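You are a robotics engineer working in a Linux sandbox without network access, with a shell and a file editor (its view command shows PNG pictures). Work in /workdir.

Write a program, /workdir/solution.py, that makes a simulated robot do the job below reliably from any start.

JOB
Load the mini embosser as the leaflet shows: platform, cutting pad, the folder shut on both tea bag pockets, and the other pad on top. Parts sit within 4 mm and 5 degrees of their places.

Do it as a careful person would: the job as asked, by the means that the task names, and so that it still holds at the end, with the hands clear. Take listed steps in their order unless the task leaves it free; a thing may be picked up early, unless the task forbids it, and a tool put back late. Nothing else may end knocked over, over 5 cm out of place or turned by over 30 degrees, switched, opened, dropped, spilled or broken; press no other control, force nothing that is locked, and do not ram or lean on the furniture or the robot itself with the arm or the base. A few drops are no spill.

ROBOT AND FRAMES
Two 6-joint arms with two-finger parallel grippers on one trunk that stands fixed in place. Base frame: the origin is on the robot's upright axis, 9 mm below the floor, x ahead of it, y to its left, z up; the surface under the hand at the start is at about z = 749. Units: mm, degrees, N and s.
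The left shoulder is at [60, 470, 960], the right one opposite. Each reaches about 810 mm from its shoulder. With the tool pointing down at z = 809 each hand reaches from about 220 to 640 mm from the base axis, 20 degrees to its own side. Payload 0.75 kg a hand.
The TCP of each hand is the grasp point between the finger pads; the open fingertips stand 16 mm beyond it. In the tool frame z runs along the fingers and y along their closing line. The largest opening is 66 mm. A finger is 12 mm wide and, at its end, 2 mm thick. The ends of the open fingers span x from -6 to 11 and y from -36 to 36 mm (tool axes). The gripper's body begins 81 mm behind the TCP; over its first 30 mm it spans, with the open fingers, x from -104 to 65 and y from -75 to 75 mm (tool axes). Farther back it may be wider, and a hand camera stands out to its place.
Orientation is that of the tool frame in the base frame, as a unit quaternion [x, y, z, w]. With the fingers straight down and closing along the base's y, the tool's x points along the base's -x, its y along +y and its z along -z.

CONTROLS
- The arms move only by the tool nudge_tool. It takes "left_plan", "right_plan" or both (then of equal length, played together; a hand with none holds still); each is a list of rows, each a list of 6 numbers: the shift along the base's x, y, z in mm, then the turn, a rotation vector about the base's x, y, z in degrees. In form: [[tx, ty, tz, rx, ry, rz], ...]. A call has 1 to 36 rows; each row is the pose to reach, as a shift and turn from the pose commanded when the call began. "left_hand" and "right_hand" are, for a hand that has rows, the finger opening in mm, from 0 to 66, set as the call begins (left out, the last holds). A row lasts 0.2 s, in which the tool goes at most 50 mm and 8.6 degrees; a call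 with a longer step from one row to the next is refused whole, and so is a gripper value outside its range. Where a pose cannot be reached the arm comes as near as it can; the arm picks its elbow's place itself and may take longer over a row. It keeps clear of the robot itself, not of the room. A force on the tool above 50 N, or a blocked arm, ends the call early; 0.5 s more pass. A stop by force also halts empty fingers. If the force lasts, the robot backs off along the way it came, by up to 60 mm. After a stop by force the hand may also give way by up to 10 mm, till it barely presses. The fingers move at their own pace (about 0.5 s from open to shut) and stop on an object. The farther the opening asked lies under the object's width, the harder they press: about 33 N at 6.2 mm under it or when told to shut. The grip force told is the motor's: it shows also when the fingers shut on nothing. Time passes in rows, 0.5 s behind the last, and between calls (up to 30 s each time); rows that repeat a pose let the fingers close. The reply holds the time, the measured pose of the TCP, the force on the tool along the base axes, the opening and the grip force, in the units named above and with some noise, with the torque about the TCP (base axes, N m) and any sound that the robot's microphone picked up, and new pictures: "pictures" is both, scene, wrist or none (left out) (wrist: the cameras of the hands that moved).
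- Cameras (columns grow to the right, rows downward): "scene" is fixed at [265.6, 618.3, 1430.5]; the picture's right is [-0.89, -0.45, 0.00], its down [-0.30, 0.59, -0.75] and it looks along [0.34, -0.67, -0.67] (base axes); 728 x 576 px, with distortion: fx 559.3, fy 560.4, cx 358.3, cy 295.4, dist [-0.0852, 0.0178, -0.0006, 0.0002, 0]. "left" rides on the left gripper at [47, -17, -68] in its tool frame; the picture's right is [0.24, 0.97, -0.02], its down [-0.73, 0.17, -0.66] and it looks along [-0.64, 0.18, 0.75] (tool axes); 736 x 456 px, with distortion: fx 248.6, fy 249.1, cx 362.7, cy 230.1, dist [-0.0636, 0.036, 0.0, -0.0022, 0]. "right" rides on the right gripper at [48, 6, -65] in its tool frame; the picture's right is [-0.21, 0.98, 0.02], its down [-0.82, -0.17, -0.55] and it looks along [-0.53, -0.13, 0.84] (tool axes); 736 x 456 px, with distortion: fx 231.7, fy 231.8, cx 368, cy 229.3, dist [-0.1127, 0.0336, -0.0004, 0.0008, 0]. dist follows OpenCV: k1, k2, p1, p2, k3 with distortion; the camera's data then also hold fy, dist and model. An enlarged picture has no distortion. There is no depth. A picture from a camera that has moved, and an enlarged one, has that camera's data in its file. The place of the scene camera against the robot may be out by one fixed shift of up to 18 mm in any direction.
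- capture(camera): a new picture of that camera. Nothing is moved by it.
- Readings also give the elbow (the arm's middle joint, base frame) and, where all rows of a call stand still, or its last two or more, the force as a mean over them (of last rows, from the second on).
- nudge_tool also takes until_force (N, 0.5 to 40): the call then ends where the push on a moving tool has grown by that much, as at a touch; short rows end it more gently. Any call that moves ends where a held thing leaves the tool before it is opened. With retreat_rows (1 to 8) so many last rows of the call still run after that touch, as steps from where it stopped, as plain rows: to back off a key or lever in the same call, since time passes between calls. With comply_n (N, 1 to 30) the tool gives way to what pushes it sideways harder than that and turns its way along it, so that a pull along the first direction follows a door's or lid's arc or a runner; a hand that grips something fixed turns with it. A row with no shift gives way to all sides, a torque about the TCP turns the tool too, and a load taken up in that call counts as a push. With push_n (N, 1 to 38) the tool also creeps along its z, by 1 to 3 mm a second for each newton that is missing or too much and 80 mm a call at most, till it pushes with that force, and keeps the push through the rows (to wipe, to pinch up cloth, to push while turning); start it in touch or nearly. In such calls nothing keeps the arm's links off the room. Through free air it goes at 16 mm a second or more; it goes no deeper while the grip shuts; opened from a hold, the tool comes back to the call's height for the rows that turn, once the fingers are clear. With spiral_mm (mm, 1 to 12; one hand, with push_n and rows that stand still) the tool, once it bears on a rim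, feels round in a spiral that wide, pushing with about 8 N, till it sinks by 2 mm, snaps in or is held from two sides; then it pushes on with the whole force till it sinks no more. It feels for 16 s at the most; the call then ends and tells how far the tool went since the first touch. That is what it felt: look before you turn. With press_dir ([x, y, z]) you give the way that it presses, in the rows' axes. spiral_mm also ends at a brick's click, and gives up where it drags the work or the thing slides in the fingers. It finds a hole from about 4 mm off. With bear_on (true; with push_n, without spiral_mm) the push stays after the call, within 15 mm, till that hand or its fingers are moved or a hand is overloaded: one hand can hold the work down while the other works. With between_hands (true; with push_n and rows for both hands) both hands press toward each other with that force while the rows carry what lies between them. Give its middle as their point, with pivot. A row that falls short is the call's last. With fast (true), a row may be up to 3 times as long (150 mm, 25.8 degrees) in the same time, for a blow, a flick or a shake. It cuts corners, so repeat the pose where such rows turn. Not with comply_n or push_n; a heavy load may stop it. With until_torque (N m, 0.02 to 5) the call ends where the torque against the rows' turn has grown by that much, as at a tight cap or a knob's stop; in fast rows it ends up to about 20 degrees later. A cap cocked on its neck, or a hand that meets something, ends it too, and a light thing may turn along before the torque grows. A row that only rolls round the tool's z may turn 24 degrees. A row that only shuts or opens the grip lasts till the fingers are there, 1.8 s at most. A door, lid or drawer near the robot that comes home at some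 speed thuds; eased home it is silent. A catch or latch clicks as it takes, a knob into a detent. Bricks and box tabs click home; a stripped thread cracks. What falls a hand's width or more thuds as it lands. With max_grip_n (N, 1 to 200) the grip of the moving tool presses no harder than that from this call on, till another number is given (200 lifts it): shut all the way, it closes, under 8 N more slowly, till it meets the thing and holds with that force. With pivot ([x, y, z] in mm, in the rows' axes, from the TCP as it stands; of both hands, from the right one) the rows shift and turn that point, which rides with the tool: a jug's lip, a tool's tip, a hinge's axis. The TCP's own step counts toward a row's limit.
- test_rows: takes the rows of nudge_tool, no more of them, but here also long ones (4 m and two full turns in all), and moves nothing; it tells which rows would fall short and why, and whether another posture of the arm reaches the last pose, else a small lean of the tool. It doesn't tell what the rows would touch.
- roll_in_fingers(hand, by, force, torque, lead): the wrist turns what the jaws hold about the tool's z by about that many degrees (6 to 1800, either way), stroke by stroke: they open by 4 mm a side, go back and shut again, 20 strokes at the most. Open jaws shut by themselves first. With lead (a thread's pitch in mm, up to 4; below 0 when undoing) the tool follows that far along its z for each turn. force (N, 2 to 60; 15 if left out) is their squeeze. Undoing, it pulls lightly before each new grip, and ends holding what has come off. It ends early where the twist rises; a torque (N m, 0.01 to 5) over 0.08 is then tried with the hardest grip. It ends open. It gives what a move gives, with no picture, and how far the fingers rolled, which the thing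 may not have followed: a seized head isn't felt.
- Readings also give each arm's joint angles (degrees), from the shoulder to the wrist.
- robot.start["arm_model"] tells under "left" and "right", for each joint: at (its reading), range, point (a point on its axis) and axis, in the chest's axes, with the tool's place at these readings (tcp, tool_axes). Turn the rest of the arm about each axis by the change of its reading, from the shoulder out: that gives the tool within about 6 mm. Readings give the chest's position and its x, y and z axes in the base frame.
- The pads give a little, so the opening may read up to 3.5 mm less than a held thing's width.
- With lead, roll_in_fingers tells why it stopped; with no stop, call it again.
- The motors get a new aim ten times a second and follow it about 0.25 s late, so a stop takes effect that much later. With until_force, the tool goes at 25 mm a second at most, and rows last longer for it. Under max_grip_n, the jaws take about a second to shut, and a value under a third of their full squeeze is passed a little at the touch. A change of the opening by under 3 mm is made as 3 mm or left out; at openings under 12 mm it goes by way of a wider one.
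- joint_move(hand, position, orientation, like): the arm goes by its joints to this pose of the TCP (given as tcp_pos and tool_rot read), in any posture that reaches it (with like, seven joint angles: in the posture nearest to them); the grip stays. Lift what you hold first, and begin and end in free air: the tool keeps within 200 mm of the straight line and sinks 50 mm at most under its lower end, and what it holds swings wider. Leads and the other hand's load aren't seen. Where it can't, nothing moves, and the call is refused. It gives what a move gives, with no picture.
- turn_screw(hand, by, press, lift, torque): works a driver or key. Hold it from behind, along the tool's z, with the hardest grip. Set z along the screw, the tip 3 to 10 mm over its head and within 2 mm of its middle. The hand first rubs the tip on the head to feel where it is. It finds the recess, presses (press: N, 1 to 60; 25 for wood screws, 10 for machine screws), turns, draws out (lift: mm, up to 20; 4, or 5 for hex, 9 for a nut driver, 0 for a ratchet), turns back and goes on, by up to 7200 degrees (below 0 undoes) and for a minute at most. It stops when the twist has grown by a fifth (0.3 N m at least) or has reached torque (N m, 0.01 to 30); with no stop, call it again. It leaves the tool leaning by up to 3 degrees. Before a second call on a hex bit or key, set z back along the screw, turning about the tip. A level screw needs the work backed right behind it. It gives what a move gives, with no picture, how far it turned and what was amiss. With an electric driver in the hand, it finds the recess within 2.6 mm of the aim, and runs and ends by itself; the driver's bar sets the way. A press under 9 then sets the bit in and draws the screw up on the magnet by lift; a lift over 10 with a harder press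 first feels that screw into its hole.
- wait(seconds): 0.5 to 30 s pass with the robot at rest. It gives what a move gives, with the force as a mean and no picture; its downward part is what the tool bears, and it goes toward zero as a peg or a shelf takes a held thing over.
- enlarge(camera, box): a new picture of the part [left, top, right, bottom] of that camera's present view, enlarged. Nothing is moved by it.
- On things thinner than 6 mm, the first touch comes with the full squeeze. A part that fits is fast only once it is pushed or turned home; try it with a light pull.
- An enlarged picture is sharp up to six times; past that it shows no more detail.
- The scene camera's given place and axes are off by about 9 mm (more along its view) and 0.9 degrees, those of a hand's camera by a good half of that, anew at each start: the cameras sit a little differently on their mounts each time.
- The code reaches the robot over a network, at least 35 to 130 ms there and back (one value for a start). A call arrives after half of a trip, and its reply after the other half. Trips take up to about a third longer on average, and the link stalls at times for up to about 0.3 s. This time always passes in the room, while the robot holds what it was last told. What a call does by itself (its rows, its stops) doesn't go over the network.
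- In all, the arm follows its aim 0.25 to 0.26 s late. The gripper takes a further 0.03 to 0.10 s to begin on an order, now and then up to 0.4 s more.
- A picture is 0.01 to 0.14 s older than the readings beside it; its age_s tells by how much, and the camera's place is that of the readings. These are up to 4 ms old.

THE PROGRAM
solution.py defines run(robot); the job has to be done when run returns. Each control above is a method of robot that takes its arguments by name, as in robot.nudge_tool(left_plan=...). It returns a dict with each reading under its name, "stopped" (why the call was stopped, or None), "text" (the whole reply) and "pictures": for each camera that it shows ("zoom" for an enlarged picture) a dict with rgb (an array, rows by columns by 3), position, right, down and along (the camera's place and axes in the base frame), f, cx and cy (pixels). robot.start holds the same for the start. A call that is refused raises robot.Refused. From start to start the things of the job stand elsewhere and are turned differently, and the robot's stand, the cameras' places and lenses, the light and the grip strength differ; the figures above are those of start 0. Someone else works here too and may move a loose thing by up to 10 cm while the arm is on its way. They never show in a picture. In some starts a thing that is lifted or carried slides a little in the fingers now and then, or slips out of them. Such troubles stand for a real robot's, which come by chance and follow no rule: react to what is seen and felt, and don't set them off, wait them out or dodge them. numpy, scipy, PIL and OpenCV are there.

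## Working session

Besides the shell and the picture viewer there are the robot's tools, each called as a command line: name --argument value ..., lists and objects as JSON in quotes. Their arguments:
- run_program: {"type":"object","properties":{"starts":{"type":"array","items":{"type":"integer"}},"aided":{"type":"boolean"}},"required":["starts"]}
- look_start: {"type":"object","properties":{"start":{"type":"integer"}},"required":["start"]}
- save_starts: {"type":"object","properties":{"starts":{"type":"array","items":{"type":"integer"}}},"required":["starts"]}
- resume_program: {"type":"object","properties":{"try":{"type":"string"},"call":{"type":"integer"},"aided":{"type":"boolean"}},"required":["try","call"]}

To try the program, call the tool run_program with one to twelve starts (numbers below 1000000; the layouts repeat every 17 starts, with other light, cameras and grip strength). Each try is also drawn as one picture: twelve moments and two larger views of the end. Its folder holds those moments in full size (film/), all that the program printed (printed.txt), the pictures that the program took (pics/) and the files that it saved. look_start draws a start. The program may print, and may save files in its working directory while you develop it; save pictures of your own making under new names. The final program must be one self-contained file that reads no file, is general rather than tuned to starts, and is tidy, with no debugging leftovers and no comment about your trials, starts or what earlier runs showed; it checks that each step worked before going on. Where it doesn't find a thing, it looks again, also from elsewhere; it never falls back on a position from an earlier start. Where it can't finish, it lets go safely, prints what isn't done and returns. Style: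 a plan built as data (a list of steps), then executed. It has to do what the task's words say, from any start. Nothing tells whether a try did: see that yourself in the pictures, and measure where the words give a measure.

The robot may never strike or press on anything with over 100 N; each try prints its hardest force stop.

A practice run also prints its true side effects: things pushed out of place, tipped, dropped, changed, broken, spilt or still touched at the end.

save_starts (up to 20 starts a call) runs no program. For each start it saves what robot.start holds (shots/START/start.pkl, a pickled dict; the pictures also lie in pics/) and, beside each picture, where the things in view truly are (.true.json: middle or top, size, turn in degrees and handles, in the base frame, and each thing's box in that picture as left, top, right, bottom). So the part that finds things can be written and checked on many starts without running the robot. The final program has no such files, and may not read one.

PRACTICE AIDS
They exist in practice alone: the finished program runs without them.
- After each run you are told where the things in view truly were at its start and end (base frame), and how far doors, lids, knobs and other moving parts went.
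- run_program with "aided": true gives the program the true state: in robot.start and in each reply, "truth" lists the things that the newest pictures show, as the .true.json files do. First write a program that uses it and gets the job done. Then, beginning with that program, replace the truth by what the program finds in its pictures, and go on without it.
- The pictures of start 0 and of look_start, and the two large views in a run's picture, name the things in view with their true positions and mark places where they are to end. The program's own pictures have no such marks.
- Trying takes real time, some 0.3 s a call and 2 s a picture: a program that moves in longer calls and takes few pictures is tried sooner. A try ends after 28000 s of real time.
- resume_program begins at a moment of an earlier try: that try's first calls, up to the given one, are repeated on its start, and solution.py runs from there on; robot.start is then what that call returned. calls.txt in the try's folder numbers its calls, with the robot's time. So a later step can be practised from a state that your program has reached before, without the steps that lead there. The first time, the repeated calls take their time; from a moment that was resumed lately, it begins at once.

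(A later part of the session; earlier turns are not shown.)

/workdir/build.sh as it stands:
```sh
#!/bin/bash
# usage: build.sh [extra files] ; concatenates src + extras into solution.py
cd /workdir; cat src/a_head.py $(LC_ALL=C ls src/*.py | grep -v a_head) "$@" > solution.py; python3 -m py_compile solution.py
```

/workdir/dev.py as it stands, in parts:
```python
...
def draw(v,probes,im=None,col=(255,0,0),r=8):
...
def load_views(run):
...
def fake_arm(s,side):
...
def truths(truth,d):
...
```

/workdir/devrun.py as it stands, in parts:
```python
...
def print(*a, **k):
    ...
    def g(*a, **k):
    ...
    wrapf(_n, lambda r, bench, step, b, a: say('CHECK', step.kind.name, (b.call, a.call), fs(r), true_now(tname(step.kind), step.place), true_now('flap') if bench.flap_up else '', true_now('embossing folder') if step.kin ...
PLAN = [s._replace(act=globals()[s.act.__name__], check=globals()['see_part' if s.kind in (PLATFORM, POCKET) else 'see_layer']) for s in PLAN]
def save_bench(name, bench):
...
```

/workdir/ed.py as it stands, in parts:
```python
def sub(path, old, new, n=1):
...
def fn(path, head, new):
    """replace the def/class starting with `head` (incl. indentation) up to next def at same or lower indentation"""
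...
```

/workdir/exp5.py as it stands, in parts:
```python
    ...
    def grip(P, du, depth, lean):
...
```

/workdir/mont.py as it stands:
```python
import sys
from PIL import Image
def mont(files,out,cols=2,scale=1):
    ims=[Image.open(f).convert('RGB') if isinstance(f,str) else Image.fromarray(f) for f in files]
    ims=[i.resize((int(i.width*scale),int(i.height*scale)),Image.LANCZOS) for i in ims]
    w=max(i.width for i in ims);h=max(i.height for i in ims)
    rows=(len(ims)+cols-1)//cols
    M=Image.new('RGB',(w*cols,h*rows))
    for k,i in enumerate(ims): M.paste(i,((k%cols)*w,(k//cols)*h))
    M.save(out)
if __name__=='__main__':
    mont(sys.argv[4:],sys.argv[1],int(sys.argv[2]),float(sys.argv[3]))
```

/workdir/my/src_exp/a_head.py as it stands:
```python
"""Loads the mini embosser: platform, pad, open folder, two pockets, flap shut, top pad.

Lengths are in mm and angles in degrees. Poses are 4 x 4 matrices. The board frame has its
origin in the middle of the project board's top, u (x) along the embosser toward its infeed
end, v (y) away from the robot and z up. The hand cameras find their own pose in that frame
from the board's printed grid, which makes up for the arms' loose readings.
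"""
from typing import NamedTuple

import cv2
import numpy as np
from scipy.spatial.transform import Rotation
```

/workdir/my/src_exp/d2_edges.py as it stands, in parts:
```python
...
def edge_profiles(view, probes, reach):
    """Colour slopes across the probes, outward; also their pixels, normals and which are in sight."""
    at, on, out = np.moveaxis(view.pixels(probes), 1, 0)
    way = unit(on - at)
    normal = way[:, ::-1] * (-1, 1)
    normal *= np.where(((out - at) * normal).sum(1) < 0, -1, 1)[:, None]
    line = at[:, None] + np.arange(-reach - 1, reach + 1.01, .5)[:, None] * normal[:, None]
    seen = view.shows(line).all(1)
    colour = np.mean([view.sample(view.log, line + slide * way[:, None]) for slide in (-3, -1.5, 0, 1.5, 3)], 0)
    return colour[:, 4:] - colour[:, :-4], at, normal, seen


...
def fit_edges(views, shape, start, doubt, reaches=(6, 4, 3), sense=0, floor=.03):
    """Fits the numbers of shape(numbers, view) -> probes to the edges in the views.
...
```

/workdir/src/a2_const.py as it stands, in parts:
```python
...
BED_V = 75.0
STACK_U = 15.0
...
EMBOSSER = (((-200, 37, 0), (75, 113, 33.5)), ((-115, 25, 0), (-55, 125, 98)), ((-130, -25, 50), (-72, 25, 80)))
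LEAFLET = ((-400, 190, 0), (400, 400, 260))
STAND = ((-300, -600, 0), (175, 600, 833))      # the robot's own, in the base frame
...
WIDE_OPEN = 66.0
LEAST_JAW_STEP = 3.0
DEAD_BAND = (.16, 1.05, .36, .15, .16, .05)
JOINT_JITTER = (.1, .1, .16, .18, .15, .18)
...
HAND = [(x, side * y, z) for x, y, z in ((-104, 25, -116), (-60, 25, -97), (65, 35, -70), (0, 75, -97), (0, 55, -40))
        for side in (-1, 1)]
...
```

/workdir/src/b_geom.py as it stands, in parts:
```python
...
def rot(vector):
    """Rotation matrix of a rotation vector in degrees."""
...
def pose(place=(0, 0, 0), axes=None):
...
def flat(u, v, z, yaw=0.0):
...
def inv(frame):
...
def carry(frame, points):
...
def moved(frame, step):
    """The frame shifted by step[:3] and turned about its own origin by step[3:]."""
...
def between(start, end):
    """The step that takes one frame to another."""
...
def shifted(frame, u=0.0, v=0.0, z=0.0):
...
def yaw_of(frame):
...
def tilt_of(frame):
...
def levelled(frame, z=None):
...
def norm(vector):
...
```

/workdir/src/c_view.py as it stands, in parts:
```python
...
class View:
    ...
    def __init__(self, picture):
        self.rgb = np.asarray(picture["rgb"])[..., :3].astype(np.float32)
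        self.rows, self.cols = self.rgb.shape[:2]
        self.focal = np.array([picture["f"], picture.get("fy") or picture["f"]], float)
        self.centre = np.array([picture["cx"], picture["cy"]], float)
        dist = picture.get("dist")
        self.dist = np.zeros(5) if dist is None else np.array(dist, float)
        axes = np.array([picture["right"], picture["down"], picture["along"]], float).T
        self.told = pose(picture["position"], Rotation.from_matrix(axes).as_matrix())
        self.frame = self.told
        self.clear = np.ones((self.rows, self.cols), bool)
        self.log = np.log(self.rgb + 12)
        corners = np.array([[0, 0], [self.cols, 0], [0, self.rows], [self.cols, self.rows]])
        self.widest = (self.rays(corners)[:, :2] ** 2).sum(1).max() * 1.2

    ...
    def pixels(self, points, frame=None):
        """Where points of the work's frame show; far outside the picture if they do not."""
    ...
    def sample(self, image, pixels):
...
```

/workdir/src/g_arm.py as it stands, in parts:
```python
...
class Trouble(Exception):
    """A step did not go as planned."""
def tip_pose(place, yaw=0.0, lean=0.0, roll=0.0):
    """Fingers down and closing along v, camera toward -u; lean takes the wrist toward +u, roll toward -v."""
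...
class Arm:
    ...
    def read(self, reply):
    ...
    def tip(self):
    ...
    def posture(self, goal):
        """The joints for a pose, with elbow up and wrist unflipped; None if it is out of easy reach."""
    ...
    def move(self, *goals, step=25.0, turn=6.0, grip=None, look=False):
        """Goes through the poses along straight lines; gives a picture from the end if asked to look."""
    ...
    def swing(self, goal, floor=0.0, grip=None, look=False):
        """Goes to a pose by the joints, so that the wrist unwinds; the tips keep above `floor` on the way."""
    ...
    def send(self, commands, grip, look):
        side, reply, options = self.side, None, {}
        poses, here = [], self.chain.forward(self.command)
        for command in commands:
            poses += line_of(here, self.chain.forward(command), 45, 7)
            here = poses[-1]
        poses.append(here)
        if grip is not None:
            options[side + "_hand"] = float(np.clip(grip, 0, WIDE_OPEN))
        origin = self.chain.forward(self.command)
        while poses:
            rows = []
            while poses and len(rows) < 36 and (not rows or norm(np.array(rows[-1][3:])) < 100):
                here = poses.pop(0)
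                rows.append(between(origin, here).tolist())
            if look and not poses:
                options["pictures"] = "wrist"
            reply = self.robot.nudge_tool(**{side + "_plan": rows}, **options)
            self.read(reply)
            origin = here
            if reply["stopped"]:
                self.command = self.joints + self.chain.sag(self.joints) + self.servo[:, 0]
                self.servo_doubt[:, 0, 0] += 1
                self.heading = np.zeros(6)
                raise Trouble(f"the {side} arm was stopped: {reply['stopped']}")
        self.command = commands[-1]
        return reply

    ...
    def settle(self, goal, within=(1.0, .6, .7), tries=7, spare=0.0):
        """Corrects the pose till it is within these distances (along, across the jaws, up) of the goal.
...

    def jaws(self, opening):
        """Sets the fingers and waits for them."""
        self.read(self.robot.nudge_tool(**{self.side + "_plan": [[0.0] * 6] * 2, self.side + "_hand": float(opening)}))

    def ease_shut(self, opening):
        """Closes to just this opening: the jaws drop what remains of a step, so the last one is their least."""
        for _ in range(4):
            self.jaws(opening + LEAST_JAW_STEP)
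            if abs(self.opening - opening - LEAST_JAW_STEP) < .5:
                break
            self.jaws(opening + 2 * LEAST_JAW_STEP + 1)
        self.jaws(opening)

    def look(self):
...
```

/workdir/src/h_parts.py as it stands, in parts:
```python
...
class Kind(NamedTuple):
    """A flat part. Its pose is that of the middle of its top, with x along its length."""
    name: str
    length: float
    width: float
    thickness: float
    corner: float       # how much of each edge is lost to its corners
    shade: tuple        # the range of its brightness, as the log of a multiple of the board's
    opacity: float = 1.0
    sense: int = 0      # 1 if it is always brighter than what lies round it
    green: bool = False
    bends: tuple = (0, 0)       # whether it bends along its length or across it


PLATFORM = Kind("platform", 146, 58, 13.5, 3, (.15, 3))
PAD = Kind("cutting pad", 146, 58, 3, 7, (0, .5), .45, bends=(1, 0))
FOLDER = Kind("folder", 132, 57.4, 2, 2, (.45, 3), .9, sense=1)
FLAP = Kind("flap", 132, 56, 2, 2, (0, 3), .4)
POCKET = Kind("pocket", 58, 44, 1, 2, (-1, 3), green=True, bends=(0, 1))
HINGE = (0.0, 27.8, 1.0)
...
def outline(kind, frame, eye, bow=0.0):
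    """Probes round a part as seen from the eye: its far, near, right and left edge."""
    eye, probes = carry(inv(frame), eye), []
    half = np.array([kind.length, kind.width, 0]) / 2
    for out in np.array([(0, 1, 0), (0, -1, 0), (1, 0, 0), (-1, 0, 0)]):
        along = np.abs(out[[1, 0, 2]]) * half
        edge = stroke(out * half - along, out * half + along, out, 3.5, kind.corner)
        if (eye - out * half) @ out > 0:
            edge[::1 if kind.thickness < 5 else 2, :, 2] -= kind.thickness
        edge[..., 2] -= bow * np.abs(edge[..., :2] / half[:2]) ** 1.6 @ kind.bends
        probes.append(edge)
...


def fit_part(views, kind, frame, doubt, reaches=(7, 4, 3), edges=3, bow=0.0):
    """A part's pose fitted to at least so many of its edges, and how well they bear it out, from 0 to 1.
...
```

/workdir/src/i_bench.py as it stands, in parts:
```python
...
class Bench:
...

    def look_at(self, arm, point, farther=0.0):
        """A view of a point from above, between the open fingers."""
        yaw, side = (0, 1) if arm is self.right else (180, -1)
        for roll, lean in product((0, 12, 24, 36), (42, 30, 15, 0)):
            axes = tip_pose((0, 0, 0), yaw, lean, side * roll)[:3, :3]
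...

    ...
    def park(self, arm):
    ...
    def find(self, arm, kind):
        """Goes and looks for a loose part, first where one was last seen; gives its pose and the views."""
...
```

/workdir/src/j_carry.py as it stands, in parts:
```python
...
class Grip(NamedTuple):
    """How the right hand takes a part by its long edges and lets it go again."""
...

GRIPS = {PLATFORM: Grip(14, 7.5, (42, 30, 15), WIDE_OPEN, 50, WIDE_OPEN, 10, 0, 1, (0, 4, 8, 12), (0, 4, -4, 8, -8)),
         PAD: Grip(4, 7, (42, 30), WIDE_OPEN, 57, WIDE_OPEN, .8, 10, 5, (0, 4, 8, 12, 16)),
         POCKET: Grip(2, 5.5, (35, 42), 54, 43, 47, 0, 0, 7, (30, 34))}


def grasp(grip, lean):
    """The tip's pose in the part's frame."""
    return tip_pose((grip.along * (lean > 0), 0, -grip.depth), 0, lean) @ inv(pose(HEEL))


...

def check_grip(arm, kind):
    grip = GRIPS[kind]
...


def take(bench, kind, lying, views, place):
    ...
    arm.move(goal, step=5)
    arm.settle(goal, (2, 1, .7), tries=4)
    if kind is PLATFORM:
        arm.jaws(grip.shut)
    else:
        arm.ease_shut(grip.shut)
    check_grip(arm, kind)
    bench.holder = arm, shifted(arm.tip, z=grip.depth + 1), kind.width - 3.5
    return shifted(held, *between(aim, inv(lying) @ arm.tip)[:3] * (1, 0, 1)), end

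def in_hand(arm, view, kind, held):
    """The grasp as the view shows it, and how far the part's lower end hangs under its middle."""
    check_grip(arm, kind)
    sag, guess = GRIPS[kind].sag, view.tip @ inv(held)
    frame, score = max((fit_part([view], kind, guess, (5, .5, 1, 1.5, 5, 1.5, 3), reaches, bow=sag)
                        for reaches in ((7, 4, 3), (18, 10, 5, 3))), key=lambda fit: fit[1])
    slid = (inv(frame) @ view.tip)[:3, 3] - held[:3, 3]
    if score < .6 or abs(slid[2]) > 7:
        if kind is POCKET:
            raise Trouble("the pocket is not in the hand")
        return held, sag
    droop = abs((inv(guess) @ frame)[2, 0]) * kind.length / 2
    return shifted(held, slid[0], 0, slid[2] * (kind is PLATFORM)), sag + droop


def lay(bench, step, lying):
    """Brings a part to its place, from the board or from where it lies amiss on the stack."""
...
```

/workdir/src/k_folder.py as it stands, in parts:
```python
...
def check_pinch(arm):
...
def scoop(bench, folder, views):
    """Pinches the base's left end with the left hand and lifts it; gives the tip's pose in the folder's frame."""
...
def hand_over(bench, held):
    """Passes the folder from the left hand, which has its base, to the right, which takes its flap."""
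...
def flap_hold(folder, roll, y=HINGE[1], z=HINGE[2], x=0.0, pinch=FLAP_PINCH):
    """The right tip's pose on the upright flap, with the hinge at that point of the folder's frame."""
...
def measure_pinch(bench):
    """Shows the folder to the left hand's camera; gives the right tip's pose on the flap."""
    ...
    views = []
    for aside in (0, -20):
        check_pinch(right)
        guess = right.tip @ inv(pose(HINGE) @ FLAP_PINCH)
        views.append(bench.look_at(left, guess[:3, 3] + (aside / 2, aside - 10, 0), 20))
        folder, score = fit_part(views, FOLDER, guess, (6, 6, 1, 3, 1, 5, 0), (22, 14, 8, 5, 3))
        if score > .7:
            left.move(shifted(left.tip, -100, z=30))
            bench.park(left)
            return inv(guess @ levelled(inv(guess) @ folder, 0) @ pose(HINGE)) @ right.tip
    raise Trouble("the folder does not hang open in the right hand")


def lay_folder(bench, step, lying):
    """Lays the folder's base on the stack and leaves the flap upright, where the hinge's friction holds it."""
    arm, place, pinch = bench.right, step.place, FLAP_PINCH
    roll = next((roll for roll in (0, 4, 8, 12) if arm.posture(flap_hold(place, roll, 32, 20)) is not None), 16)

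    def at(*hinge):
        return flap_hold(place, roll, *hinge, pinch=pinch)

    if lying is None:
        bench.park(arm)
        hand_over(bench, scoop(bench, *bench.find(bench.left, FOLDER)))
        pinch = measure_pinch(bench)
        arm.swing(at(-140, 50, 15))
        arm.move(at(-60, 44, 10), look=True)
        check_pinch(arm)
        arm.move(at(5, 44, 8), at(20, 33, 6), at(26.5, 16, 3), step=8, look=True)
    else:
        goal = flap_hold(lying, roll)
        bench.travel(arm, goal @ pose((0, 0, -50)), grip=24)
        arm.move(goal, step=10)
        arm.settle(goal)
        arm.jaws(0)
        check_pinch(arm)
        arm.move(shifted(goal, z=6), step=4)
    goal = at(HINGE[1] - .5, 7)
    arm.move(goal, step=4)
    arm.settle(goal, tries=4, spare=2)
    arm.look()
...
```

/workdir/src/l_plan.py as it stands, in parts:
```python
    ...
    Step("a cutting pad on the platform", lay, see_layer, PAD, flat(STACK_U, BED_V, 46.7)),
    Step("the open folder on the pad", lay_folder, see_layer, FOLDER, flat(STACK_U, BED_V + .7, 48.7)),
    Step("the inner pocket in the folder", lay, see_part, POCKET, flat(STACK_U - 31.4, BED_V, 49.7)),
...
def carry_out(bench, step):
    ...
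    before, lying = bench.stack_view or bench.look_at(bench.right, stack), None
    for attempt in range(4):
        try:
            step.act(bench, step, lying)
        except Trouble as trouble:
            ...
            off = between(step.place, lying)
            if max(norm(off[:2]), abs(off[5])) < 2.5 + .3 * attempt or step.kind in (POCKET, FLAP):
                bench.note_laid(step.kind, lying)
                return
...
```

View /workdir/my/a.png

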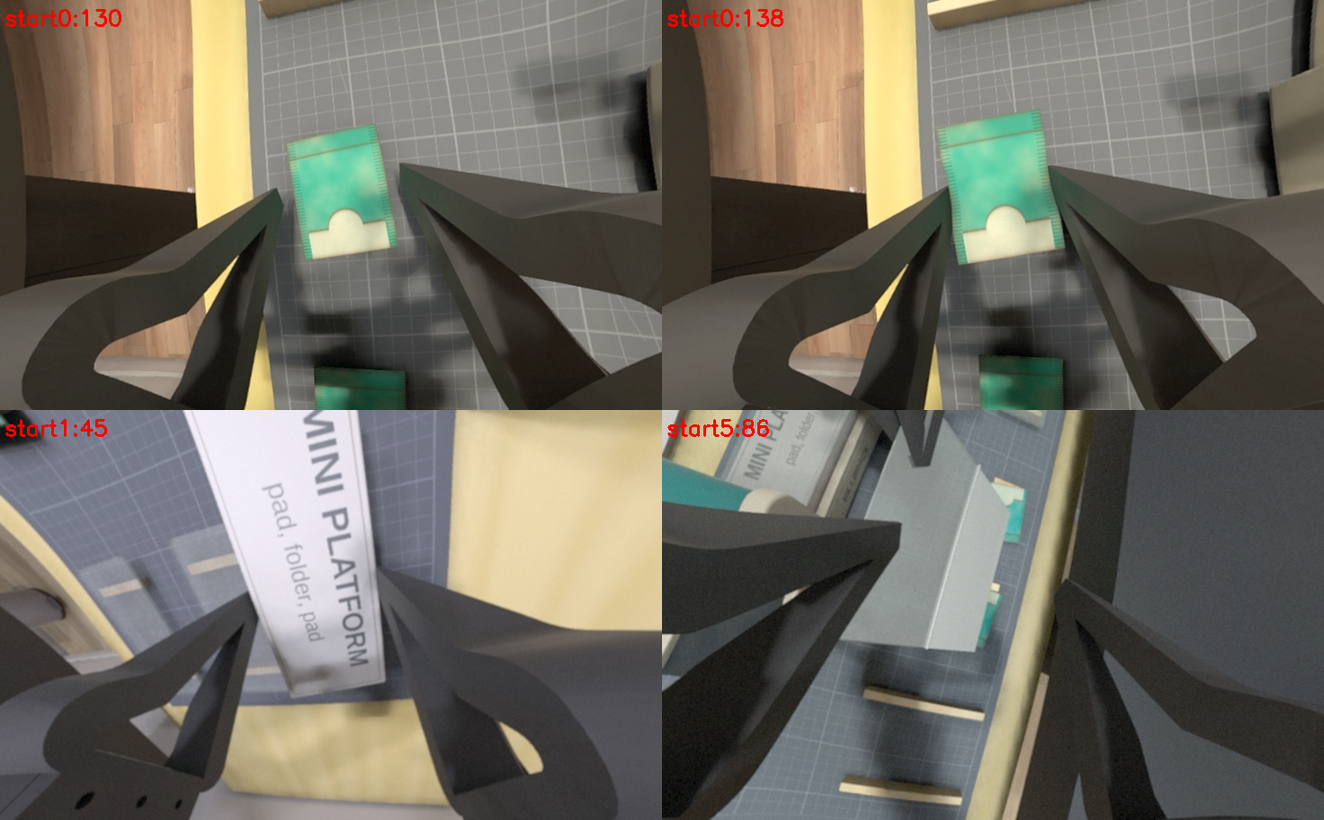

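```bash
cd /workdir && cat > solution.py <<'EOF'
def run(robot):
    log=open('dev.txt','w')
    def j(o,n=2):
        k={} if o is None else dict(right_hand=o)
        r=robot.nudge_tool(right_plan=[[0]*6]*n,**k);return f"{r['right_opening']}/{r['right_grip_force']}"+('!' if r['stopped'] else '')
    def w():
        r=robot.wait(seconds=.5);return f"{r['right_opening']}/{r['right_grip_force']}"
    for name,seq in (('57',[(57,2),(None,1)]),('57 1row',[(57,1),(None,1)]),('56',[(56,2),(None,1)]),('55',[(55,2),(None,1)]),('54>57',[(54,2),(57,2)]),('56.5',[(56.5,2),(None,1)])):
        out=[]
        for i in range(7):
            j(66);out.append('>'.join(j(*s) for s in seq))
        print(name,*out,file=log,flush=True)
    j(66)
EOF
```

```text
(no output)
```

resume_program --try "035_start1" --call 105

```text
start 1: the program ran to its end; ended at 359 s after 127 calls; force stops 0; side effects: none; picture: runs/036_start1/film.png
truly, at the start (base frame, mm): mini platform middle [488.0, -397.0, 752.0], turned -93.0 degrees; mini cutting pad middle [387.0, -361.0, 757.0], turned -94.0 degrees; mini embossing folder middle [292.0, 102.0, 758.0], turned -89.0 degrees; small tea bag pocket middle [291.0, -60.0, 756.0], turned -88.0 degrees; small tea bag pocket middle [284.0, -175.0, 756.0], turned -96.0 degrees; mini cutting pad middle [284.0, -355.0, 757.0], turned -92.0 degrees; mini crank middle [455.0, -53.0, 811.0], turned to -0.0 degrees (shut 0.0, open 360.0); mini folder flap middle [349.0, 103.0, 758.0], turned to 180.0 degrees (shut 0.0, open 180.0); mini embosser middle [475.0, -83.0, 794.0], turned -93.0 degrees; mini roller middle [476.0, -61.0, 764.0], turned to -0.0 degrees (shut 0.0, open 360.0); grey project board middle [396.0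, -141.0, 745.0], turned -93.0 degrees; leaflet middle [700.0, -87.0, 866.0], turned -103.0 degrees
truly, at the end (base frame, mm): mini platform middle [470.0, -160.0, 782.0], turned -93.0 degrees; mini cutting pad middle [391.0, -356.0, 757.0], turned -93.0 degrees; mini embossing folder middle [292.0, 102.0, 758.0], turned -89.0 degrees; small tea bag pocket middle [287.0, -43.0, 756.0], turned -75.0 degrees; small tea bag pocket middle [288.0, -161.0, 756.0], turned -107.0 degrees; mini cutting pad middle [284.0, -355.0, 757.0], turned -92.0 degrees; mini folder flap middle [349.0, 103.0, 758.0], turned to 180.0 degrees (shut 0.0, open 180.0); grey project board middle [396.0, -141.0, 745.0], turned -93.0 degrees; mini embosser middle [475.0, -83.0, 794.0], turned -93.0 degrees; mini crank middle [455.0, -53.0, 811.0], turned to -0.3 degrees (shut 0.0, open 360.0); mini roller middle [476.0, -60.0, 764.0], turned to -0.3 degrees (shut 0.0, open 360.0); leaflet middle [700.0, -87.0, 866.0], turned -103.0 degrees
truly, parts that move: mini crank turns from 0 (shut) to 360 (open) degrees: -0 at the start, -0.3 to -0 on the way, -0.3 at the end; mini folder flap turns from 0 (shut) to 180 (open) degrees: 180 at the start, 180 to 180 on the way, 180 at the end; mini roller turns from 0 (shut) to 360 (open) degrees: -0 at the start, -0.3 to -0 on the way, -0.3 at the end
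```

```bash
cd /workdir && cat runs/036*/dev.txt
```

```text
57 58.0/0.7!>58.0/0.1 55.4/2.2!>58.0/0.0 57.8/2.8>57.8/2.9 57.7/3.3>57.7/3.2 57.5/2.5>57.7/3.3 57.5/3.1>57.5/3.3 57.3/2.0>57.3/2.1
57 1row 55.4/2.5!>58.0/0.0 56.6/2.7!>56.6/2.5 55.6/2.4>55.6/2.6 57.4/2.4>57.4/2.5 55.4/2.0!>55.4/2.0 55.4/2.3!>55.4/2.0 55.4/2.7>55.4/2.4
56 54.9/1.9>54.9/2.4 54.7/3.9>54.7/3.4 56.6/2.0>56.6/2.4 56.3/2.5>56.3/2.8 54.7/2.8>54.7/2.5 55.3/2.6>55.3/3.2 54.7/2.7!>54.7/2.4
55 55.4/2.3>55.4/2.5 55.3/2.4>55.3/2.4 54.5/4.0>54.5/4.7 55.3/2.1>55.3/2.2 54.5/5.0>54.5/4.9 54.5/5.2>54.5/5.0 54.5/4.1>54.5/3.9
54>57 54.5/3.0>55.4/2.2 54.6/2.0!>57.4/1.3 53.5/4.1>58.1/0.1 52.8/5.5>57.4/1.8 53.6/3.5>57.1/2.1 53.2/6.1>58.0/0.2 53.3/5.3>58.0/0.1
56.5 54.9/0.6!>54.9/0.1 55.4/1.9!>55.4/1.8 56.6/1.6!>56.6/2.6 55.4/2.6!>55.4/2.4 56.6/2.5!>56.6/2.1 55.4/2.1!>55.4/2.4 56.7/1.9>56.6/1.6
```

```bash
cd /workdir
cat > t2.py <<'EOF'
from dev import *
ims=[]
V,d=load_views('035_start0')
for c,hh in ((138,(-2.01,0,-2.88)),(160,(-3.67,0,-1.86)),(183,(-2.86,0,-1.35)),(204,(-2.9,0,-2.9))):
    v=[l for l in V if l.call==c][0]();g=v.tip@inv(tip_pose(hh,0,35))
    T=min([t for t in truths(v.truth,d) if t[0] is POCKET],key=lambda f:norm(f[1][:3,3]-g[:3,3]))
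    for bow,re in ((0,(7,4,3)),(0,(18,10,5,3)),(3,(12,7,4,3))):
        P=lambda st,view: np.vstack(outline(POCKET,g@moved(np.eye(4),st[:6])@pose((0,0,st[6])),view.frame[:3,3],st[6]))
        st,e,met,seen=fit_edges([v],P,np.r_[np.zeros(6),bow],(5,.5,1,1.5,5,1.5,3),re,0)
        print(c,st.round(1),met.sum(),seen.sum(),'true',(inv(g)@T[1])[:3,3].round(1),T[2],'tilt',round(tilt_of(g)))
    im=draw(v,P(st,v),r=5);x,y=v.pixels(g[None,:3,3])[0].astype(int);ims.append(cv2.resize(im[y-100:y+100,x-85:x+85],None,fx=2,fy=2,interpolation=cv2.INTER_CUBIC))
mont(ims,'my/a.png',4,1)
EOF
python3 t2.py
```

```text
138 [-0.3  0.3  0.1  0.2  1.7  1.1 -1.5] 21 41 true [-2.1  0.6  3.4] 5 tilt 0
138 [-0.8 -0.1  1.1 -0.5  5.4  0.4  2.2] 28 42 true [-2.1  0.6  3.4] 5 tilt 0
138 [-1.3 -0.6  2.  -1.4  2.6 -0.7  1.9] 36 43 true [-2.1  0.6  3.4] 5 tilt 0
160 [-1.   0.6 -0.6  0.3 -4.8  0.6 -0.7] 24 41 true [-2.1  1.   3.4] 5 tilt 0
160 [-1.1  0.3  1.8 -0.6  3.6  1.5  1.9] 32 43 true [-2.1  1.   3.4] 5 tilt 0
160 [-1.6 -0.7  2.4 -1.4  2.4 -0.8  2.1] 35 43 true [-2.1  1.   3.4] 5 tilt 0
183 [-0.1  0.6  0.2  1.  -1.1 -1.5  4.7] 30 44 true [ -0.6   0.6 -17.2] 0 tilt 0
183 [-2.6 -1.5 -1.3 -1.5  4.1 -0.9 -0.9] 31 45 true [ -0.6   0.6 -17.2] 0 tilt 0
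183 [-3.7  0.3 -1.2 -0.6 -8.  -0.9  1.7] 30 41 true [ -0.6   0.6 -17.2] 0 tilt 0
204 [-1.5 -0.4  0.8 -0.2 -0.3 -0.6 -1.3] 26 43 true [-3.3  0.6  3.5] 4 tilt 0
204 [-2.1 -0.4  1.5 -0.2  1.1 -0.4  2.3] 33 42 true [-3.3  0.6  3.5] 4 tilt 0
204 [-2.1 -0.4  1.4 -0.2  0.8 -0.3  2.6] 34 42 true [-3.3  0.6  3.5] 4 tilt 0
```

View /workdir/my/a.png

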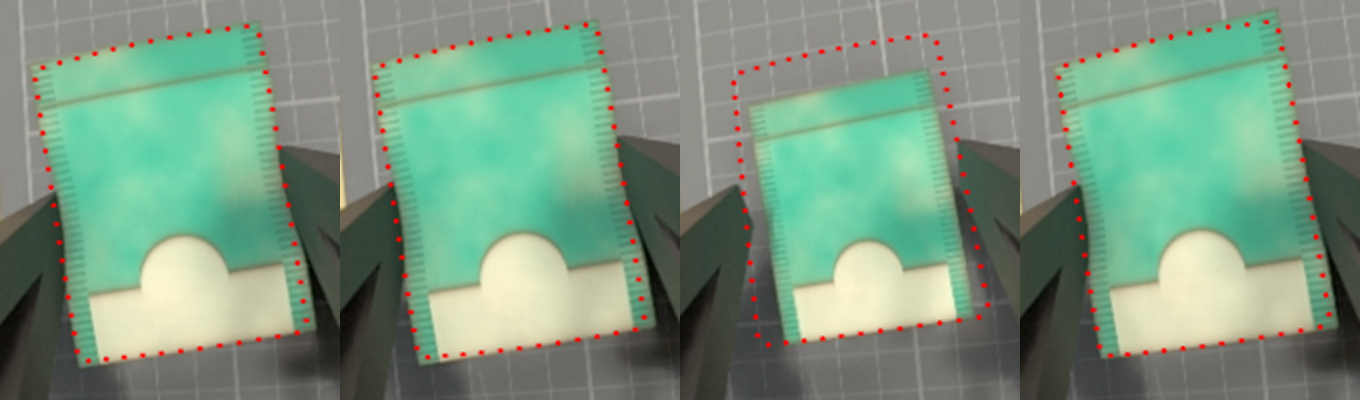

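```bash
cd /workdir && python3 - <<'EOF'
from ed import *
sub('c_view','''        self.log = np.log(self.rgb + 12)
''','''        self.log = np.log(self.rgb + 12)
        self.plain = cv2.morphologyEx(self.log, cv2.MORPH_OPEN, np.ones((5, 5), np.uint8))     # without the grid
''')
sub('d2_edges','view.sample(view.log, line','view.sample(view.plain, line')
sub('h_parts','''    bends: tuple = (0, 0)       # whether it bends along its length or across it
''','''    bends: bool = False
''')
sub('h_parts','bends=(1, 0)','bends=True');sub('h_parts','bends=(0, 1)','bends=True')
sub('h_parts','bow * np.abs(edge[..., :2] / half[:2]) ** 1.6 @ kind.bends','kind.bends * bow * np.abs(edge[..., 0] / half[0]) ** 1.6')
sub('j_carry','54, 43, 47, 0, 0, 7,','54, 42, 47, 0, -4, 7,')
sub('j_carry','Grip(14, 7.5','Grip(7, 7.5')
sub('j_carry','grip.along * (lean > 0)','grip.along * lean / grip.leans[0]')
fn('j_carry','def in_hand(','''
def in_hand(arm, view, kind, held):
    """The grasp as the view shows it, and how far the part's lower end hangs under its middle."""
    check_grip(arm, kind)
    sag, guess = GRIPS[kind].sag, view.tip @ inv(held)
    fits = [fit_part([view], kind, guess @ pose((slide, 0, 0), rot((0, pitch, 0))), (4, .5, 1, 1.5, 4, 1.5, 3),
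                     (10, 6, 4, 3), bow=sag) for slide, pitch in ((0, 0), (-6, 0), (6, 0), (0, -8), (0, 8))]
    frame, score = max(fits, key=lambda fit: fit[1] - .004 * norm(between(guess, fit[0])))
    slid = (inv(frame) @ view.tip)[:3, 3] - held[:3, 3]
    if score < .5 or abs(slid[2]) > 7:
        if kind is POCKET:
            raise Trouble("the pocket is not in the hand")
        return held, sag
    droop = abs((inv(guess) @ frame)[2, 0]) * kind.length / 2
    return shifted(held, slid[0], 0, slid[2] * (kind is PLATFORM)), max(sag + droop, 0)
''')
EOF
cat > t2.py <<'EOF'
from dev import *
for run,k,lean,L in (('035_start0',POCKET,35,((138,(-2.01,0,-2.88)),(160,(-3.67,0,-1.86)),(183,(-2.86,0,-1.35)),(204,(-2.9,0,-2.9)))),('035_start1',PLATFORM,15,[(c,(8.87,0,-6.22)) for c in (44,45,51)]),
   ('034_start0',PAD,42,[(c,(.78,0,-4.67)) for c in (72,73)]),('034_start1',PAD,42,[(47,(-.11,0,-3.13))]),('035_start5',PAD,42,[(c,(-.48,0,-3.44)) for c in (50,51)]),('034_start5',PLATFORM,42,[(c,(9.9,0,-4.46)) for c in (29,30,33)])):
  V,d=load_views(run)
  for c,hh in L:
    v=[l for l in V if l.call==c][0]();g=v.tip@inv(tip_pose(hh,0,lean))
    T=min([t for t in truths(v.truth,d) if t[0] is k],key=lambda f:norm(f[1][:3,3]-g[:3,3]))
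    fits=[fit_part([v], k, g @ pose((s, 0, 0), rot((0, p, 0))), (4, .5, 1, 1.5, 4, 1.5, 3),(10, 6, 4, 3), bow=GRIPS[k].sag) for s,p in ((0, 0), (-6, 0), (6, 0), (0, -8), (0, 8))]
    f,s=max(fits,key=lambda fit: fit[1] - .004 * norm(between(g, fit[0])))
    print(k.name,c,between(g,f).round(1),np.round([f[1] for f in fits],2),'true',(inv(g)@T[1])[:3,3].round(1),T[2],round(tilt_of(g)))
EOF
python3 t2.py; python3 t_search.py 035_start5 035_start0 | sed 's/  */ /g'
```

```text
pocket 138 [-1.1 -0.5  0.2 -2.1  3.8 -0.9] [0.82 0.8  0.47 0.81 0.84] true [-2.1  0.6  3.4] 5 0
pocket 160 [-1.9 -0.2  0.5 -1.9 -2.9  0.4] [0.76 0.76 0.43 0.77 0.7 ] true [-2.1  1.   3.4] 5 0
pocket 183 [ 6.7  0.5 -0.5 -0.1  0.2 -0.3] [0.11 0.13 0.23 0.11 0.18] true [ -0.6   0.6 -17.2] 0 0
pocket 204 [-2.3 -0.1  0.3  0.8 -0.4  0.1] [0.88 0.84 0.56 0.78 0.75] true [-3.3  0.6  3.5] 4 0
platform 44 [ 7.3 -0.3  0.7 -0.2 -4.9  0.2] [0.57 0.55 0.59 0.64 0.57] true [ 0.3 -1.6  0.2] 8 0
platform 45 [ 8.6 -0.4  1.5  0.3  0.1  0.8] [0.62 0.75 0.95 0.72 0.55] true [ 0.5 -1.  -0.5] 8 0
platform 51 [ 1.6 -0.6  1.1 -0.5 -0.4  0.9] [0.79 0.7  0.78 0.61 0.61] true [ 0.5 -0.4 -0.3] 8 0
cutting pad 72 [-0.7  0.   0.6  0.3 -0.1  0.3] [0.89 1.   0.84 0.82 0.65] true [-0.8 -2.1 -3.5] 1 0
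cutting pad 73 [-0.6 -0.   0.4  0.6 -0.1  0.3] [0.89 0.89 0.54 0.42 0.26] true [ 0.  -0.4 -4.4] 1 0
cutting pad 47 [-2.4  0.1 -0.7  0.9 -9.2 -1.6] [0.26 0.27 0.43 0.52 0.26] true [  0.2   1.3 -20.2] 0 1
cutting pad 50 [-0.8 -0.   1.2  0.5 -0.3 -0.1] [0.91 0.96 0.76 0.79 0.96] true [-0.8  0.5 -3.4] 1 0
cutting pad 51 [-0.7  0.1  0.9  0.4 -0.2 -0.1] [1.   1.   0.72 0.72 0.3 ] true [-0.2 -0.8 -2.9] 1 0
platform 29 [ 0.  -0.1  0.1 -0.3  0.1  0. ] [1.   0.58 0.56 1.   0.32] true [-1.2  0.2  0.7] 1 0
platform 30 [-0.1 -0.1  0.1 -0.2  0.   0. ] [0.68 0.7  0.39 0.96 0.71] true [-0.6 -0.1  0.2] 0 0
platform 33 [ 0.3 -0.5  1.2  0.4  1.6  0.2] [0.7  0.68 0.59 0.95 0.55] true [-1.  -1.   0.3] 0 0
035_start5
 folder [-235.24 -115.01 14.7 ] [-0.19 1.56 0.7 0. 0. 0.01] 0.98 2.1
 platform [226.73 82.76 13.59] [ 0.49 -0.18 -0.16 0. -0. 0.38] 0.9 2.0
 cutting pad [220.11 3.33 12.7 ] [ 0.11 -0.35 0.2 -0. -0. 0.08] 0.99 2.0
 cutting pad [220.2 -99.61 13.03] [-0.4 -0.24 0.53 0. 0. -0.06] 0.96 2.0
 pocket [ -75.73 -110.07 9.81] [-0.54 0.62 -0.69 0. -0. -0.46] 0.97 2.1
 pocket [ 40.07 -109.7 10.61] [ 0.22 -0.03 0.11 0. -0. -0.18] 0.9 2.1
035_start0
 folder [-235.23 -116.74 14.67] [-0.12 -2.17 0.67 -0. 0. 0.76] 0.94 2.1
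 platform [287.01 99.69 13.46] [-1.55 2.7 -0.29 0. -0. 0.83] 0.96 1.9
 cutting pad [220.28 -99.91 12.06] [ 0.69 1.82 -0.44 0. 0. 0.79] 0.85 1.9
 cutting pad [220.16 3.24 11.9 ] [-0.02 1.92 -0.6 0. 0. -0.03] 0.92 1.9
 pocket [ -74.77 -109.83 10.49] [ 1.09 -0.41 -0.01 0. -0. -0.22] 0.98 2.3
 pocket [ 40.23 -109.75 11.09] [ 1.06 0.68 0.59 0. -0. 0.08] 0.96 2.3
```

```bash
cd /workdir && cat > t1.py <<'EOF'
from dev import *
R=fake_arm(1,'right')
for lean in (42,30,15):
    t=flat(194,123.5,14.2,-.8)@grasp(GRIPS[PLATFORM],lean)
    print(lean,R.posture(t),R.posture(shifted(t,z=35)),carry(t,HAND)[:,1].max(),carry(t,HAND)[4:6].round())
for s in range(17):
    R=fake_arm(s,'right');B=inv(R.model.board)
    if 'leaflet' in R.T: t=R.T['leaflet'];print(carry(B,t['centre']).round(),t['size'],round(t['yaw']-yaw_of(R.model.board)),end=';')
EOF
python3 t1.py
```

```text
42 [-2.63 42.11 97.48 54.87 54.95 52.3 ] [-2.63 37.27 98.1  52.59 57.45 56.4 ] 197.54543317054114 [[195.  88. 106.]
 [196. 158. 106.]]
30 [ 2.41 38.8  97.33 41.58 48.59 66.71] [ 2.41 34.25 97.38 39.16 52.02 70.5 ] 197.81237846507724 [[172.  89. 103.]
 [173. 159. 103.]]
15 [ 9.35 37.32 94.86 20.5  46.21 89.04] [ 9.35 33.09 94.45 19.1  50.57 91.14] 198.1822390256316 [[146.  89.  93.]
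 [147. 159.  93.]]
[-70. 301. 121.] [420.0, 193.0, 265.0] -10;[ 36. 297. 120.] [420.0, 193.0, 265.0] 2;[-82. 300. 120.] [420.0, 193.0, 265.0] 8;[-73. 290. 120.] [420.0, 193.0, 265.0] 3;
```

```bash
cd /workdir && python3 - <<'EOF'
from ed import *
sub('a2_const','LEAFLET = ((-400, 190, 0), (400, 400, 260))','LEAFLET = ((-330, 215, 0), (290, 400, 260))')
sub('a2_const','LEAST_JAW_STEP = 3.0\n','')
fn('g_arm','    def ease_shut(','''
    def call(self, rows, **options):
        """One call of nudge_tool. After a stop, the robot takes the pose that it has got to as its command."""
        reply = self.robot.nudge_tool(**{self.side + "_plan": rows}, **options)
        self.read(reply)
        if reply["stopped"]:
            self.command = self.joints + self.chain.sag(self.joints) + self.servo[:, 0]
            self.servo_doubt[:, 0, 0] += 1
            self.heading = np.zeros(6)
        return reply
''')
sub('g_arm','''            reply = self.robot.nudge_tool(**{side + "_plan": rows}, **options)
            self.read(reply)
            origin = here
            if reply["stopped"]:
                self.command = self.joints + self.chain.sag(self.joints) + self.servo[:, 0]
                self.servo_doubt[:, 0, 0] += 1
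                self.heading = np.zeros(6)
''','''            reply = self.call(rows, **options)
            origin = here
            if reply["stopped"]:
''')
fn('g_arm','    def jaws(','''
    def jaws(self, opening):
        """Sets the fingers and waits for them."""
        self.call([[0.0] * 6] * 2, **{self.side + "_hand": float(opening)})
''')
sub('j_carry','''    arm.settle(goal, (2, 1, .7), tries=4)
    if kind is PLATFORM:
        arm.jaws(grip.shut)
    else:
        arm.ease_shut(grip.shut)
    check_grip(arm, kind)
''','''    for firmer in (0, 0, 0, 1, 1):
        arm.settle(goal, (2, 1, .7), tries=4)
        arm.jaws(grip.shut - firmer)
        if holds(arm, kind) and arm.opening > grip.shut - firmer - 1.4:
            break
        arm.jaws(grip.before)
    check_grip(arm, kind)
''')
fn('j_carry','def check_grip(','''
def holds(arm, kind):
    return kind.width - SQUASH < arm.opening < kind.width + 2 and abs(arm.squeeze) >= GRIPS[kind].force


def check_grip(arm, kind):
    if not holds(arm, kind):
        raise Trouble(f"the fingers do not hold the {kind.name}")
''')
sub('j_carry','kind.width - 3.5','kind.width - SQUASH')
sub('j_carry','\n\ndef grasp(','SQUASH = 4.5        # the most that the jaws read under the width of a part that they hold\n\n\ndef grasp(')
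sub('j_carry','(10, 6, 4, 3), bow=sag)','(10, 6, 4, 3), 4, sag)')

# looking
sub('i_bench','''    def look_at(self, arm, point, farther=0.0):
        """A view of a point from above, between the open fingers."""''','''    def look_at(self, arm, point, farther=0.0, rolls=(0, 12, 24, 36)):
        """A view of a point between the open fingers, from above or by one of these angles toward the robot."""''')
sub('i_bench','product((0, 12, 24, 36), (42, 30, 15, 0))','product(rolls, (42, 30, 15, 0))')
sub('k_folder','''    for aside in (0, -20):
''','''    for roll in (30, 12):
''')
sub('k_folder','guess[:3, 3] + (aside / 2, aside - 10, 0), 20))','guess[:3, 3], 30, (roll, roll - 10, roll - 20)))')
sub('k_folder','''        if score > .7:
            left.move(shifted(left.tip, -100, z=30))
            bench.park(left)
            return inv(guess @ levelled(inv(guess) @ folder, 0) @ pose(HINGE)) @ right.tip
    raise Trouble("the folder does not hang open in the right hand")
''','''        if score > .65:
            guess = guess @ levelled(inv(guess) @ folder, 0)
            break
    left.move(shifted(left.tip, -100, 20, 30))
    bench.park(left)
    return inv(guess @ pose(HINGE)) @ right.tip
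''')
fn('k_folder','def lay_folder(','''
def lay_folder(bench, step, lying):
    """Lays the folder's base on the stack and leaves the flap upright, where the hinge's friction holds it."""
    arm, place = bench.right, step.place
    roll = next((roll for roll in (3, 6, 9, 12) if arm.posture(flap_hold(place, roll, 32, 20)) is not None), 16)
    bench.park(arm)
    hand_over(bench, scoop(bench, *bench.find(bench.left, FOLDER)))
    pinch = measure_pinch(bench)

    def at(*hinge):
        return flap_hold(place, roll, *hinge, pinch=pinch)

    arm.swing(at(-140, 50, 15))
    arm.move(at(-60, 44, 10), look=True)
    check_pinch(arm)
    arm.move(at(5, 44, 8), at(20, 33, 6), at(26.5, 14, 3), step=8, look=True)
    arm.settle(at(HINGE[1], 12), (2, 1.2, 2), tries=3)
    arm.move(at(HINGE[1], 4), step=4)
    arm.settle(at(HINGE[1], 4), (1.5, 1, .7), tries=3, spare=2)
    arm.look()
    check_pinch(arm)
    arm.jaws(16)
    bench.holder, bench.flap_up = None, True
    if roll > 6:
        arm.move(pose(flap_hold(place, 0, HINGE[1] + 6, 5)[:3, 3], flap_hold(place, roll + 5)[:3, :3]), step=3)
    arm.move(shifted(arm.tip, 37, 0, 34), step=10, look=True)
''')
# plan
sub('l_plan','''    for attempt in range(4):
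        try:
''','''    if step.kind in (POCKET, FLAP):
        step = step._replace(place=bench.laid[FOLDER][0] @ inv(FOLDER_PLACE) @ step.place)
    for attempt in range(5):
        try:
''')
sub('l_plan','step.kind in (POCKET, FLAP):\n                bench','step.kind in (FOLDER, POCKET, FLAP):\n                bench')
sub('l_plan','FOLDER, flat(STACK_U, BED_V + .7, 48.7))','FOLDER, FOLDER_PLACE)')
sub('l_plan','PLAN = [','FOLDER_PLACE = flat(STACK_U, BED_V + .7, 48.7)\nPLAN = [')
EOF
./build.sh devlog.py devrun.py; grep -n "SQUASH = " -B3 -A3 src/j_carry.py
```

```text
19-GRIPS = {PLATFORM: Grip(7, 7.5, (42, 30, 15), WIDE_OPEN, 50, WIDE_OPEN, 10, 0, 1, (0, 4, 8, 12), (0, 4, -4, 8, -8)),
20-         PAD: Grip(4, 7, (42, 30), WIDE_OPEN, 57, WIDE_OPEN, .8, 10, 5, (0, 4, 8, 12, 16)),
21-         POCKET: Grip(2, 5.5, (35, 42), 54, 42, 47, 0, -4, 7, (30, 34))}
22:SQUASH = 4.5        # the most that the jaws read under the width of a part that they hold
23-
24-
25-def grasp(grip, lean):
```

run_program --starts '[5,1,0]' --aided true

```text
start 5: the program ran to its end; ended at 396 s after 175 calls; force stops 0; side effects: none; picture: runs/037_start5/film.png
truly, at the start (base frame, mm): mini platform middle [443.0, -326.0, 750.0], turned -95.0 degrees; mini cutting pad middle [364.0, -317.0, 754.0], turned -93.0 degrees; mini embossing folder middle [259.0, 142.0, 756.0], turned -92.0 degrees; small tea bag pocket middle [260.0, -18.0, 753.0], turned -87.0 degrees; small tea bag pocket middle [257.0, -133.0, 753.0], turned -95.0 degrees; mini cutting pad middle [261.0, -314.0, 754.0], turned -91.0 degrees; mini crank middle [425.0, -7.0, 809.0], turned to -0.0 degrees (shut 0.0, open 360.0); mini folder flap middle [316.0, 140.0, 756.0], turned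 to 180.0 degrees (shut 0.0, open 180.0); mini embosser middle [445.0, -37.0, 792.0], turned -92.0 degrees; mini roller middle [445.0, -14.0, 762.0], turned to -0.0 degrees (shut 0.0, open 360.0); grey project board middle [368.0, -97.0, 743.0], turned -92.0 degrees; leaflet middle [664.0, -143.0, 863.0], turned -90.0 degrees
truly, at the end (base frame, mm): mini platform middle [442.0, -113.0, 780.0], turned -92.0 degrees; mini cutting pad middle [443.0, -114.0, 788.0], turned -92.0 degrees; mini embossing folder middle [442.0, -114.0, 790.0], turned -92.0 degrees; small tea bag pocket middle [448.0, -80.0, 792.0], turned -87.0 degrees; small tea bag pocket middle [445.0, -145.0, 792.0], turned -90.0 degrees; mini cutting pad middle [261.0, -314.0, 754.0], turned -91.0 degrees; mini folder flap middle [476.0, -115.0, 820.0], turned to 97.9 degrees (shut 0.0, open 180.0); grey project board middle [368.0, -97.0, 743.0], turned -92.0 degrees; mini crank middle [425.0, -7.0, 809.0], turned to -0.1 degrees (shut 0.0, open 360.0); mini embosser middle [445.0, -37.0, 792.0], turned -92.0 degrees; leaflet middle [664.0, -143.0, 863.0], turned -90.0 degrees
truly, parts that move: mini crank turns from 0 (shut) to 360 (open) degrees: -0 at the start, -0.1 to -0 on the way, -0.1 at the end; mini folder flap turns from 0 (shut) to 180 (open) degrees: 180 at the start, 91.7 to 180 on the way, 97.9 at the end; mini roller turns from 0 (shut) to 360 (open) degrees: -0 at the start, -0.1 to -0 on the way, -0.1 at the end

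start 1: the program ran to its end; ended at 510 s after 140 calls; force stops 0; side effects: none; picture: runs/037_start1/film.png
truly, at the start (base frame, mm): mini platform middle [488.0, -397.0, 752.0], turned -93.0 degrees; mini cutting pad middle [387.0, -361.0, 757.0], turned -94.0 degrees; mini embossing folder middle [292.0, 102.0, 758.0], turned -89.0 degrees; small tea bag pocket middle [291.0, -60.0, 756.0], turned -88.0 degrees; small tea bag pocket middle [284.0, -175.0, 756.0], turned -96.0 degrees; mini cutting pad middle [284.0, -355.0, 757.0], turned -92.0 degrees; mini crank middle [455.0, -53.0, 811.0], turned to -0.0 degrees (shut 0.0, open 360.0); mini folder flap middle [349.0, 103.0, 758.0], turned to 180.0 degrees (shut 0.0, open 180.0); mini embosser middle [475.0, -83.0, 794.0], turned -93.0 degrees; mini roller middle [476.0, -61.0, 764.0], turned to -0.0 degrees (shut 0.0, open 360.0); grey project board middle [396.0, -141.0, 745.0], turned -93.0 degrees; leaflet middle [700.0, -87.0, 866.0], turned -103.0 degrees
truly, at the end (base frame, mm): mini platform middle [469.0, -160.0, 782.0], turned -93.0 degrees; mini cutting pad middle [387.0, -361.0, 757.0], turned -94.0 degrees; mini embossing folder middle [292.0, 102.0, 758.0], turned -89.0 degrees; small tea bag pocket middle [291.0, -60.0, 756.0], turned -88.0 degrees; small tea bag pocket middle [284.0, -175.0, 756.0], turned -96.0 degrees; mini cutting pad middle [284.0, -355.0, 757.0], turned -92.0 degrees; mini folder flap middle [349.0, 103.0, 758.0], turned to 180.0 degrees (shut 0.0, open 180.0); grey project board middle [396.0, -141.0, 745.0], turned -93.0 degrees; mini crank middle [455.0, -53.0, 811.0], turned to -0.0 degrees (shut 0.0, open 360.0); mini embosser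 middle [475.0, -83.0, 794.0], turned -93.0 degrees; mini roller middle [476.0, -61.0, 764.0], turned to -0.0 degrees (shut 0.0, open 360.0)
truly, parts that move: mini crank turns from 0 (shut) to 360 (open) degrees: -0 at the start, -0 to -0 on the way, -0 at the end; mini folder flap turns from 0 (shut) to 180 (open) degrees: 180 at the start, 180 to 180 on the way, 180 at the end; mini roller turns from 0 (shut) to 360 (open) degrees: -0 at the start, -0 to -0 on the way, -0 at the end

start 0: the program ran to its end; ended at 433 s after 194 calls; force stops 0; side effects: none; picture: runs/037_start0/film.png
truly, at the start (base frame, mm): mini platform middle [603.0, -328.0, 768.0], turned 96.0 degrees; mini cutting pad middle [505.0, -263.0, 772.0], turned -89.0 degrees; mini embossing folder middle [374.0, 188.0, 774.0], turned 93.0 degrees; small tea bag pocket middle [384.0, 29.0, 771.0], turned -83.0 degrees; small tea bag pocket middle [387.0, -86.0, 771.0], turned -91.0 degrees; mini cutting pad middle [402.0, -266.0, 772.0], turned -88.0 degrees; mini folder flap middle [317.0, 185.0, 774.0], turned to 180.0 degrees (shut 0.0, open 180.0); mini crank middle [548.0, 50.0, 827.0], turned to -0.0 degrees (shut 0.0, open 360.0); grey project board middle [496.0, -43.0, 761.0], turned -88.0 degrees; mini embosser middle [570.0, 21.0, 810.0], turned -88.0 degrees; mini roller middle [569.0, 44.0, 780.0], turned to -0.0 degrees (shut 0.0, open 360.0)
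truly, at the end (base frame, mm): mini platform middle [571.0, -55.0, 798.0], turned -88.0 degrees; mini cutting pad middle [571.0, -56.0, 814.0], turned -89.0 degrees; mini embossing folder middle [595.0, -54.0, 808.0], turned -84.0 degrees; small tea bag pocket middle [588.0, -22.0, 810.0], turned -81.0 degrees; small tea bag pocket middle [593.0, -85.0, 810.0], turned -78.0 degrees; mini cutting pad middle [574.0, -56.0, 806.0], turned -88.0 degrees; grey project board middle [496.0, -43.0, 761.0], turned -88.0 degrees; mini folder flap middle [595.0, -54.0, 812.0], turned to -0.0 degrees (shut 0.0, open 180.0); mini crank middle [548.0, 50.0, 827.0], turned to -0.1 degrees (shut 0.0, open 360.0); mini embosser middle [570.0, 21.0, 810.0], turned -88.0 degrees
truly, parts that move: mini folder flap turns from 0 (shut) to 180 (open) degrees: 180 at the start, -0 to 180 on the way, -0 at the end; mini crank turns from 0 (shut) to 360 (open) degrees: -0 at the start, -0.1 to -0 on the way, -0.1 at the end; mini roller turns from 0 (shut) to 360 (open) degrees: -0 at the start, -0.1 to -0 on the way, -0.1 at the end
```

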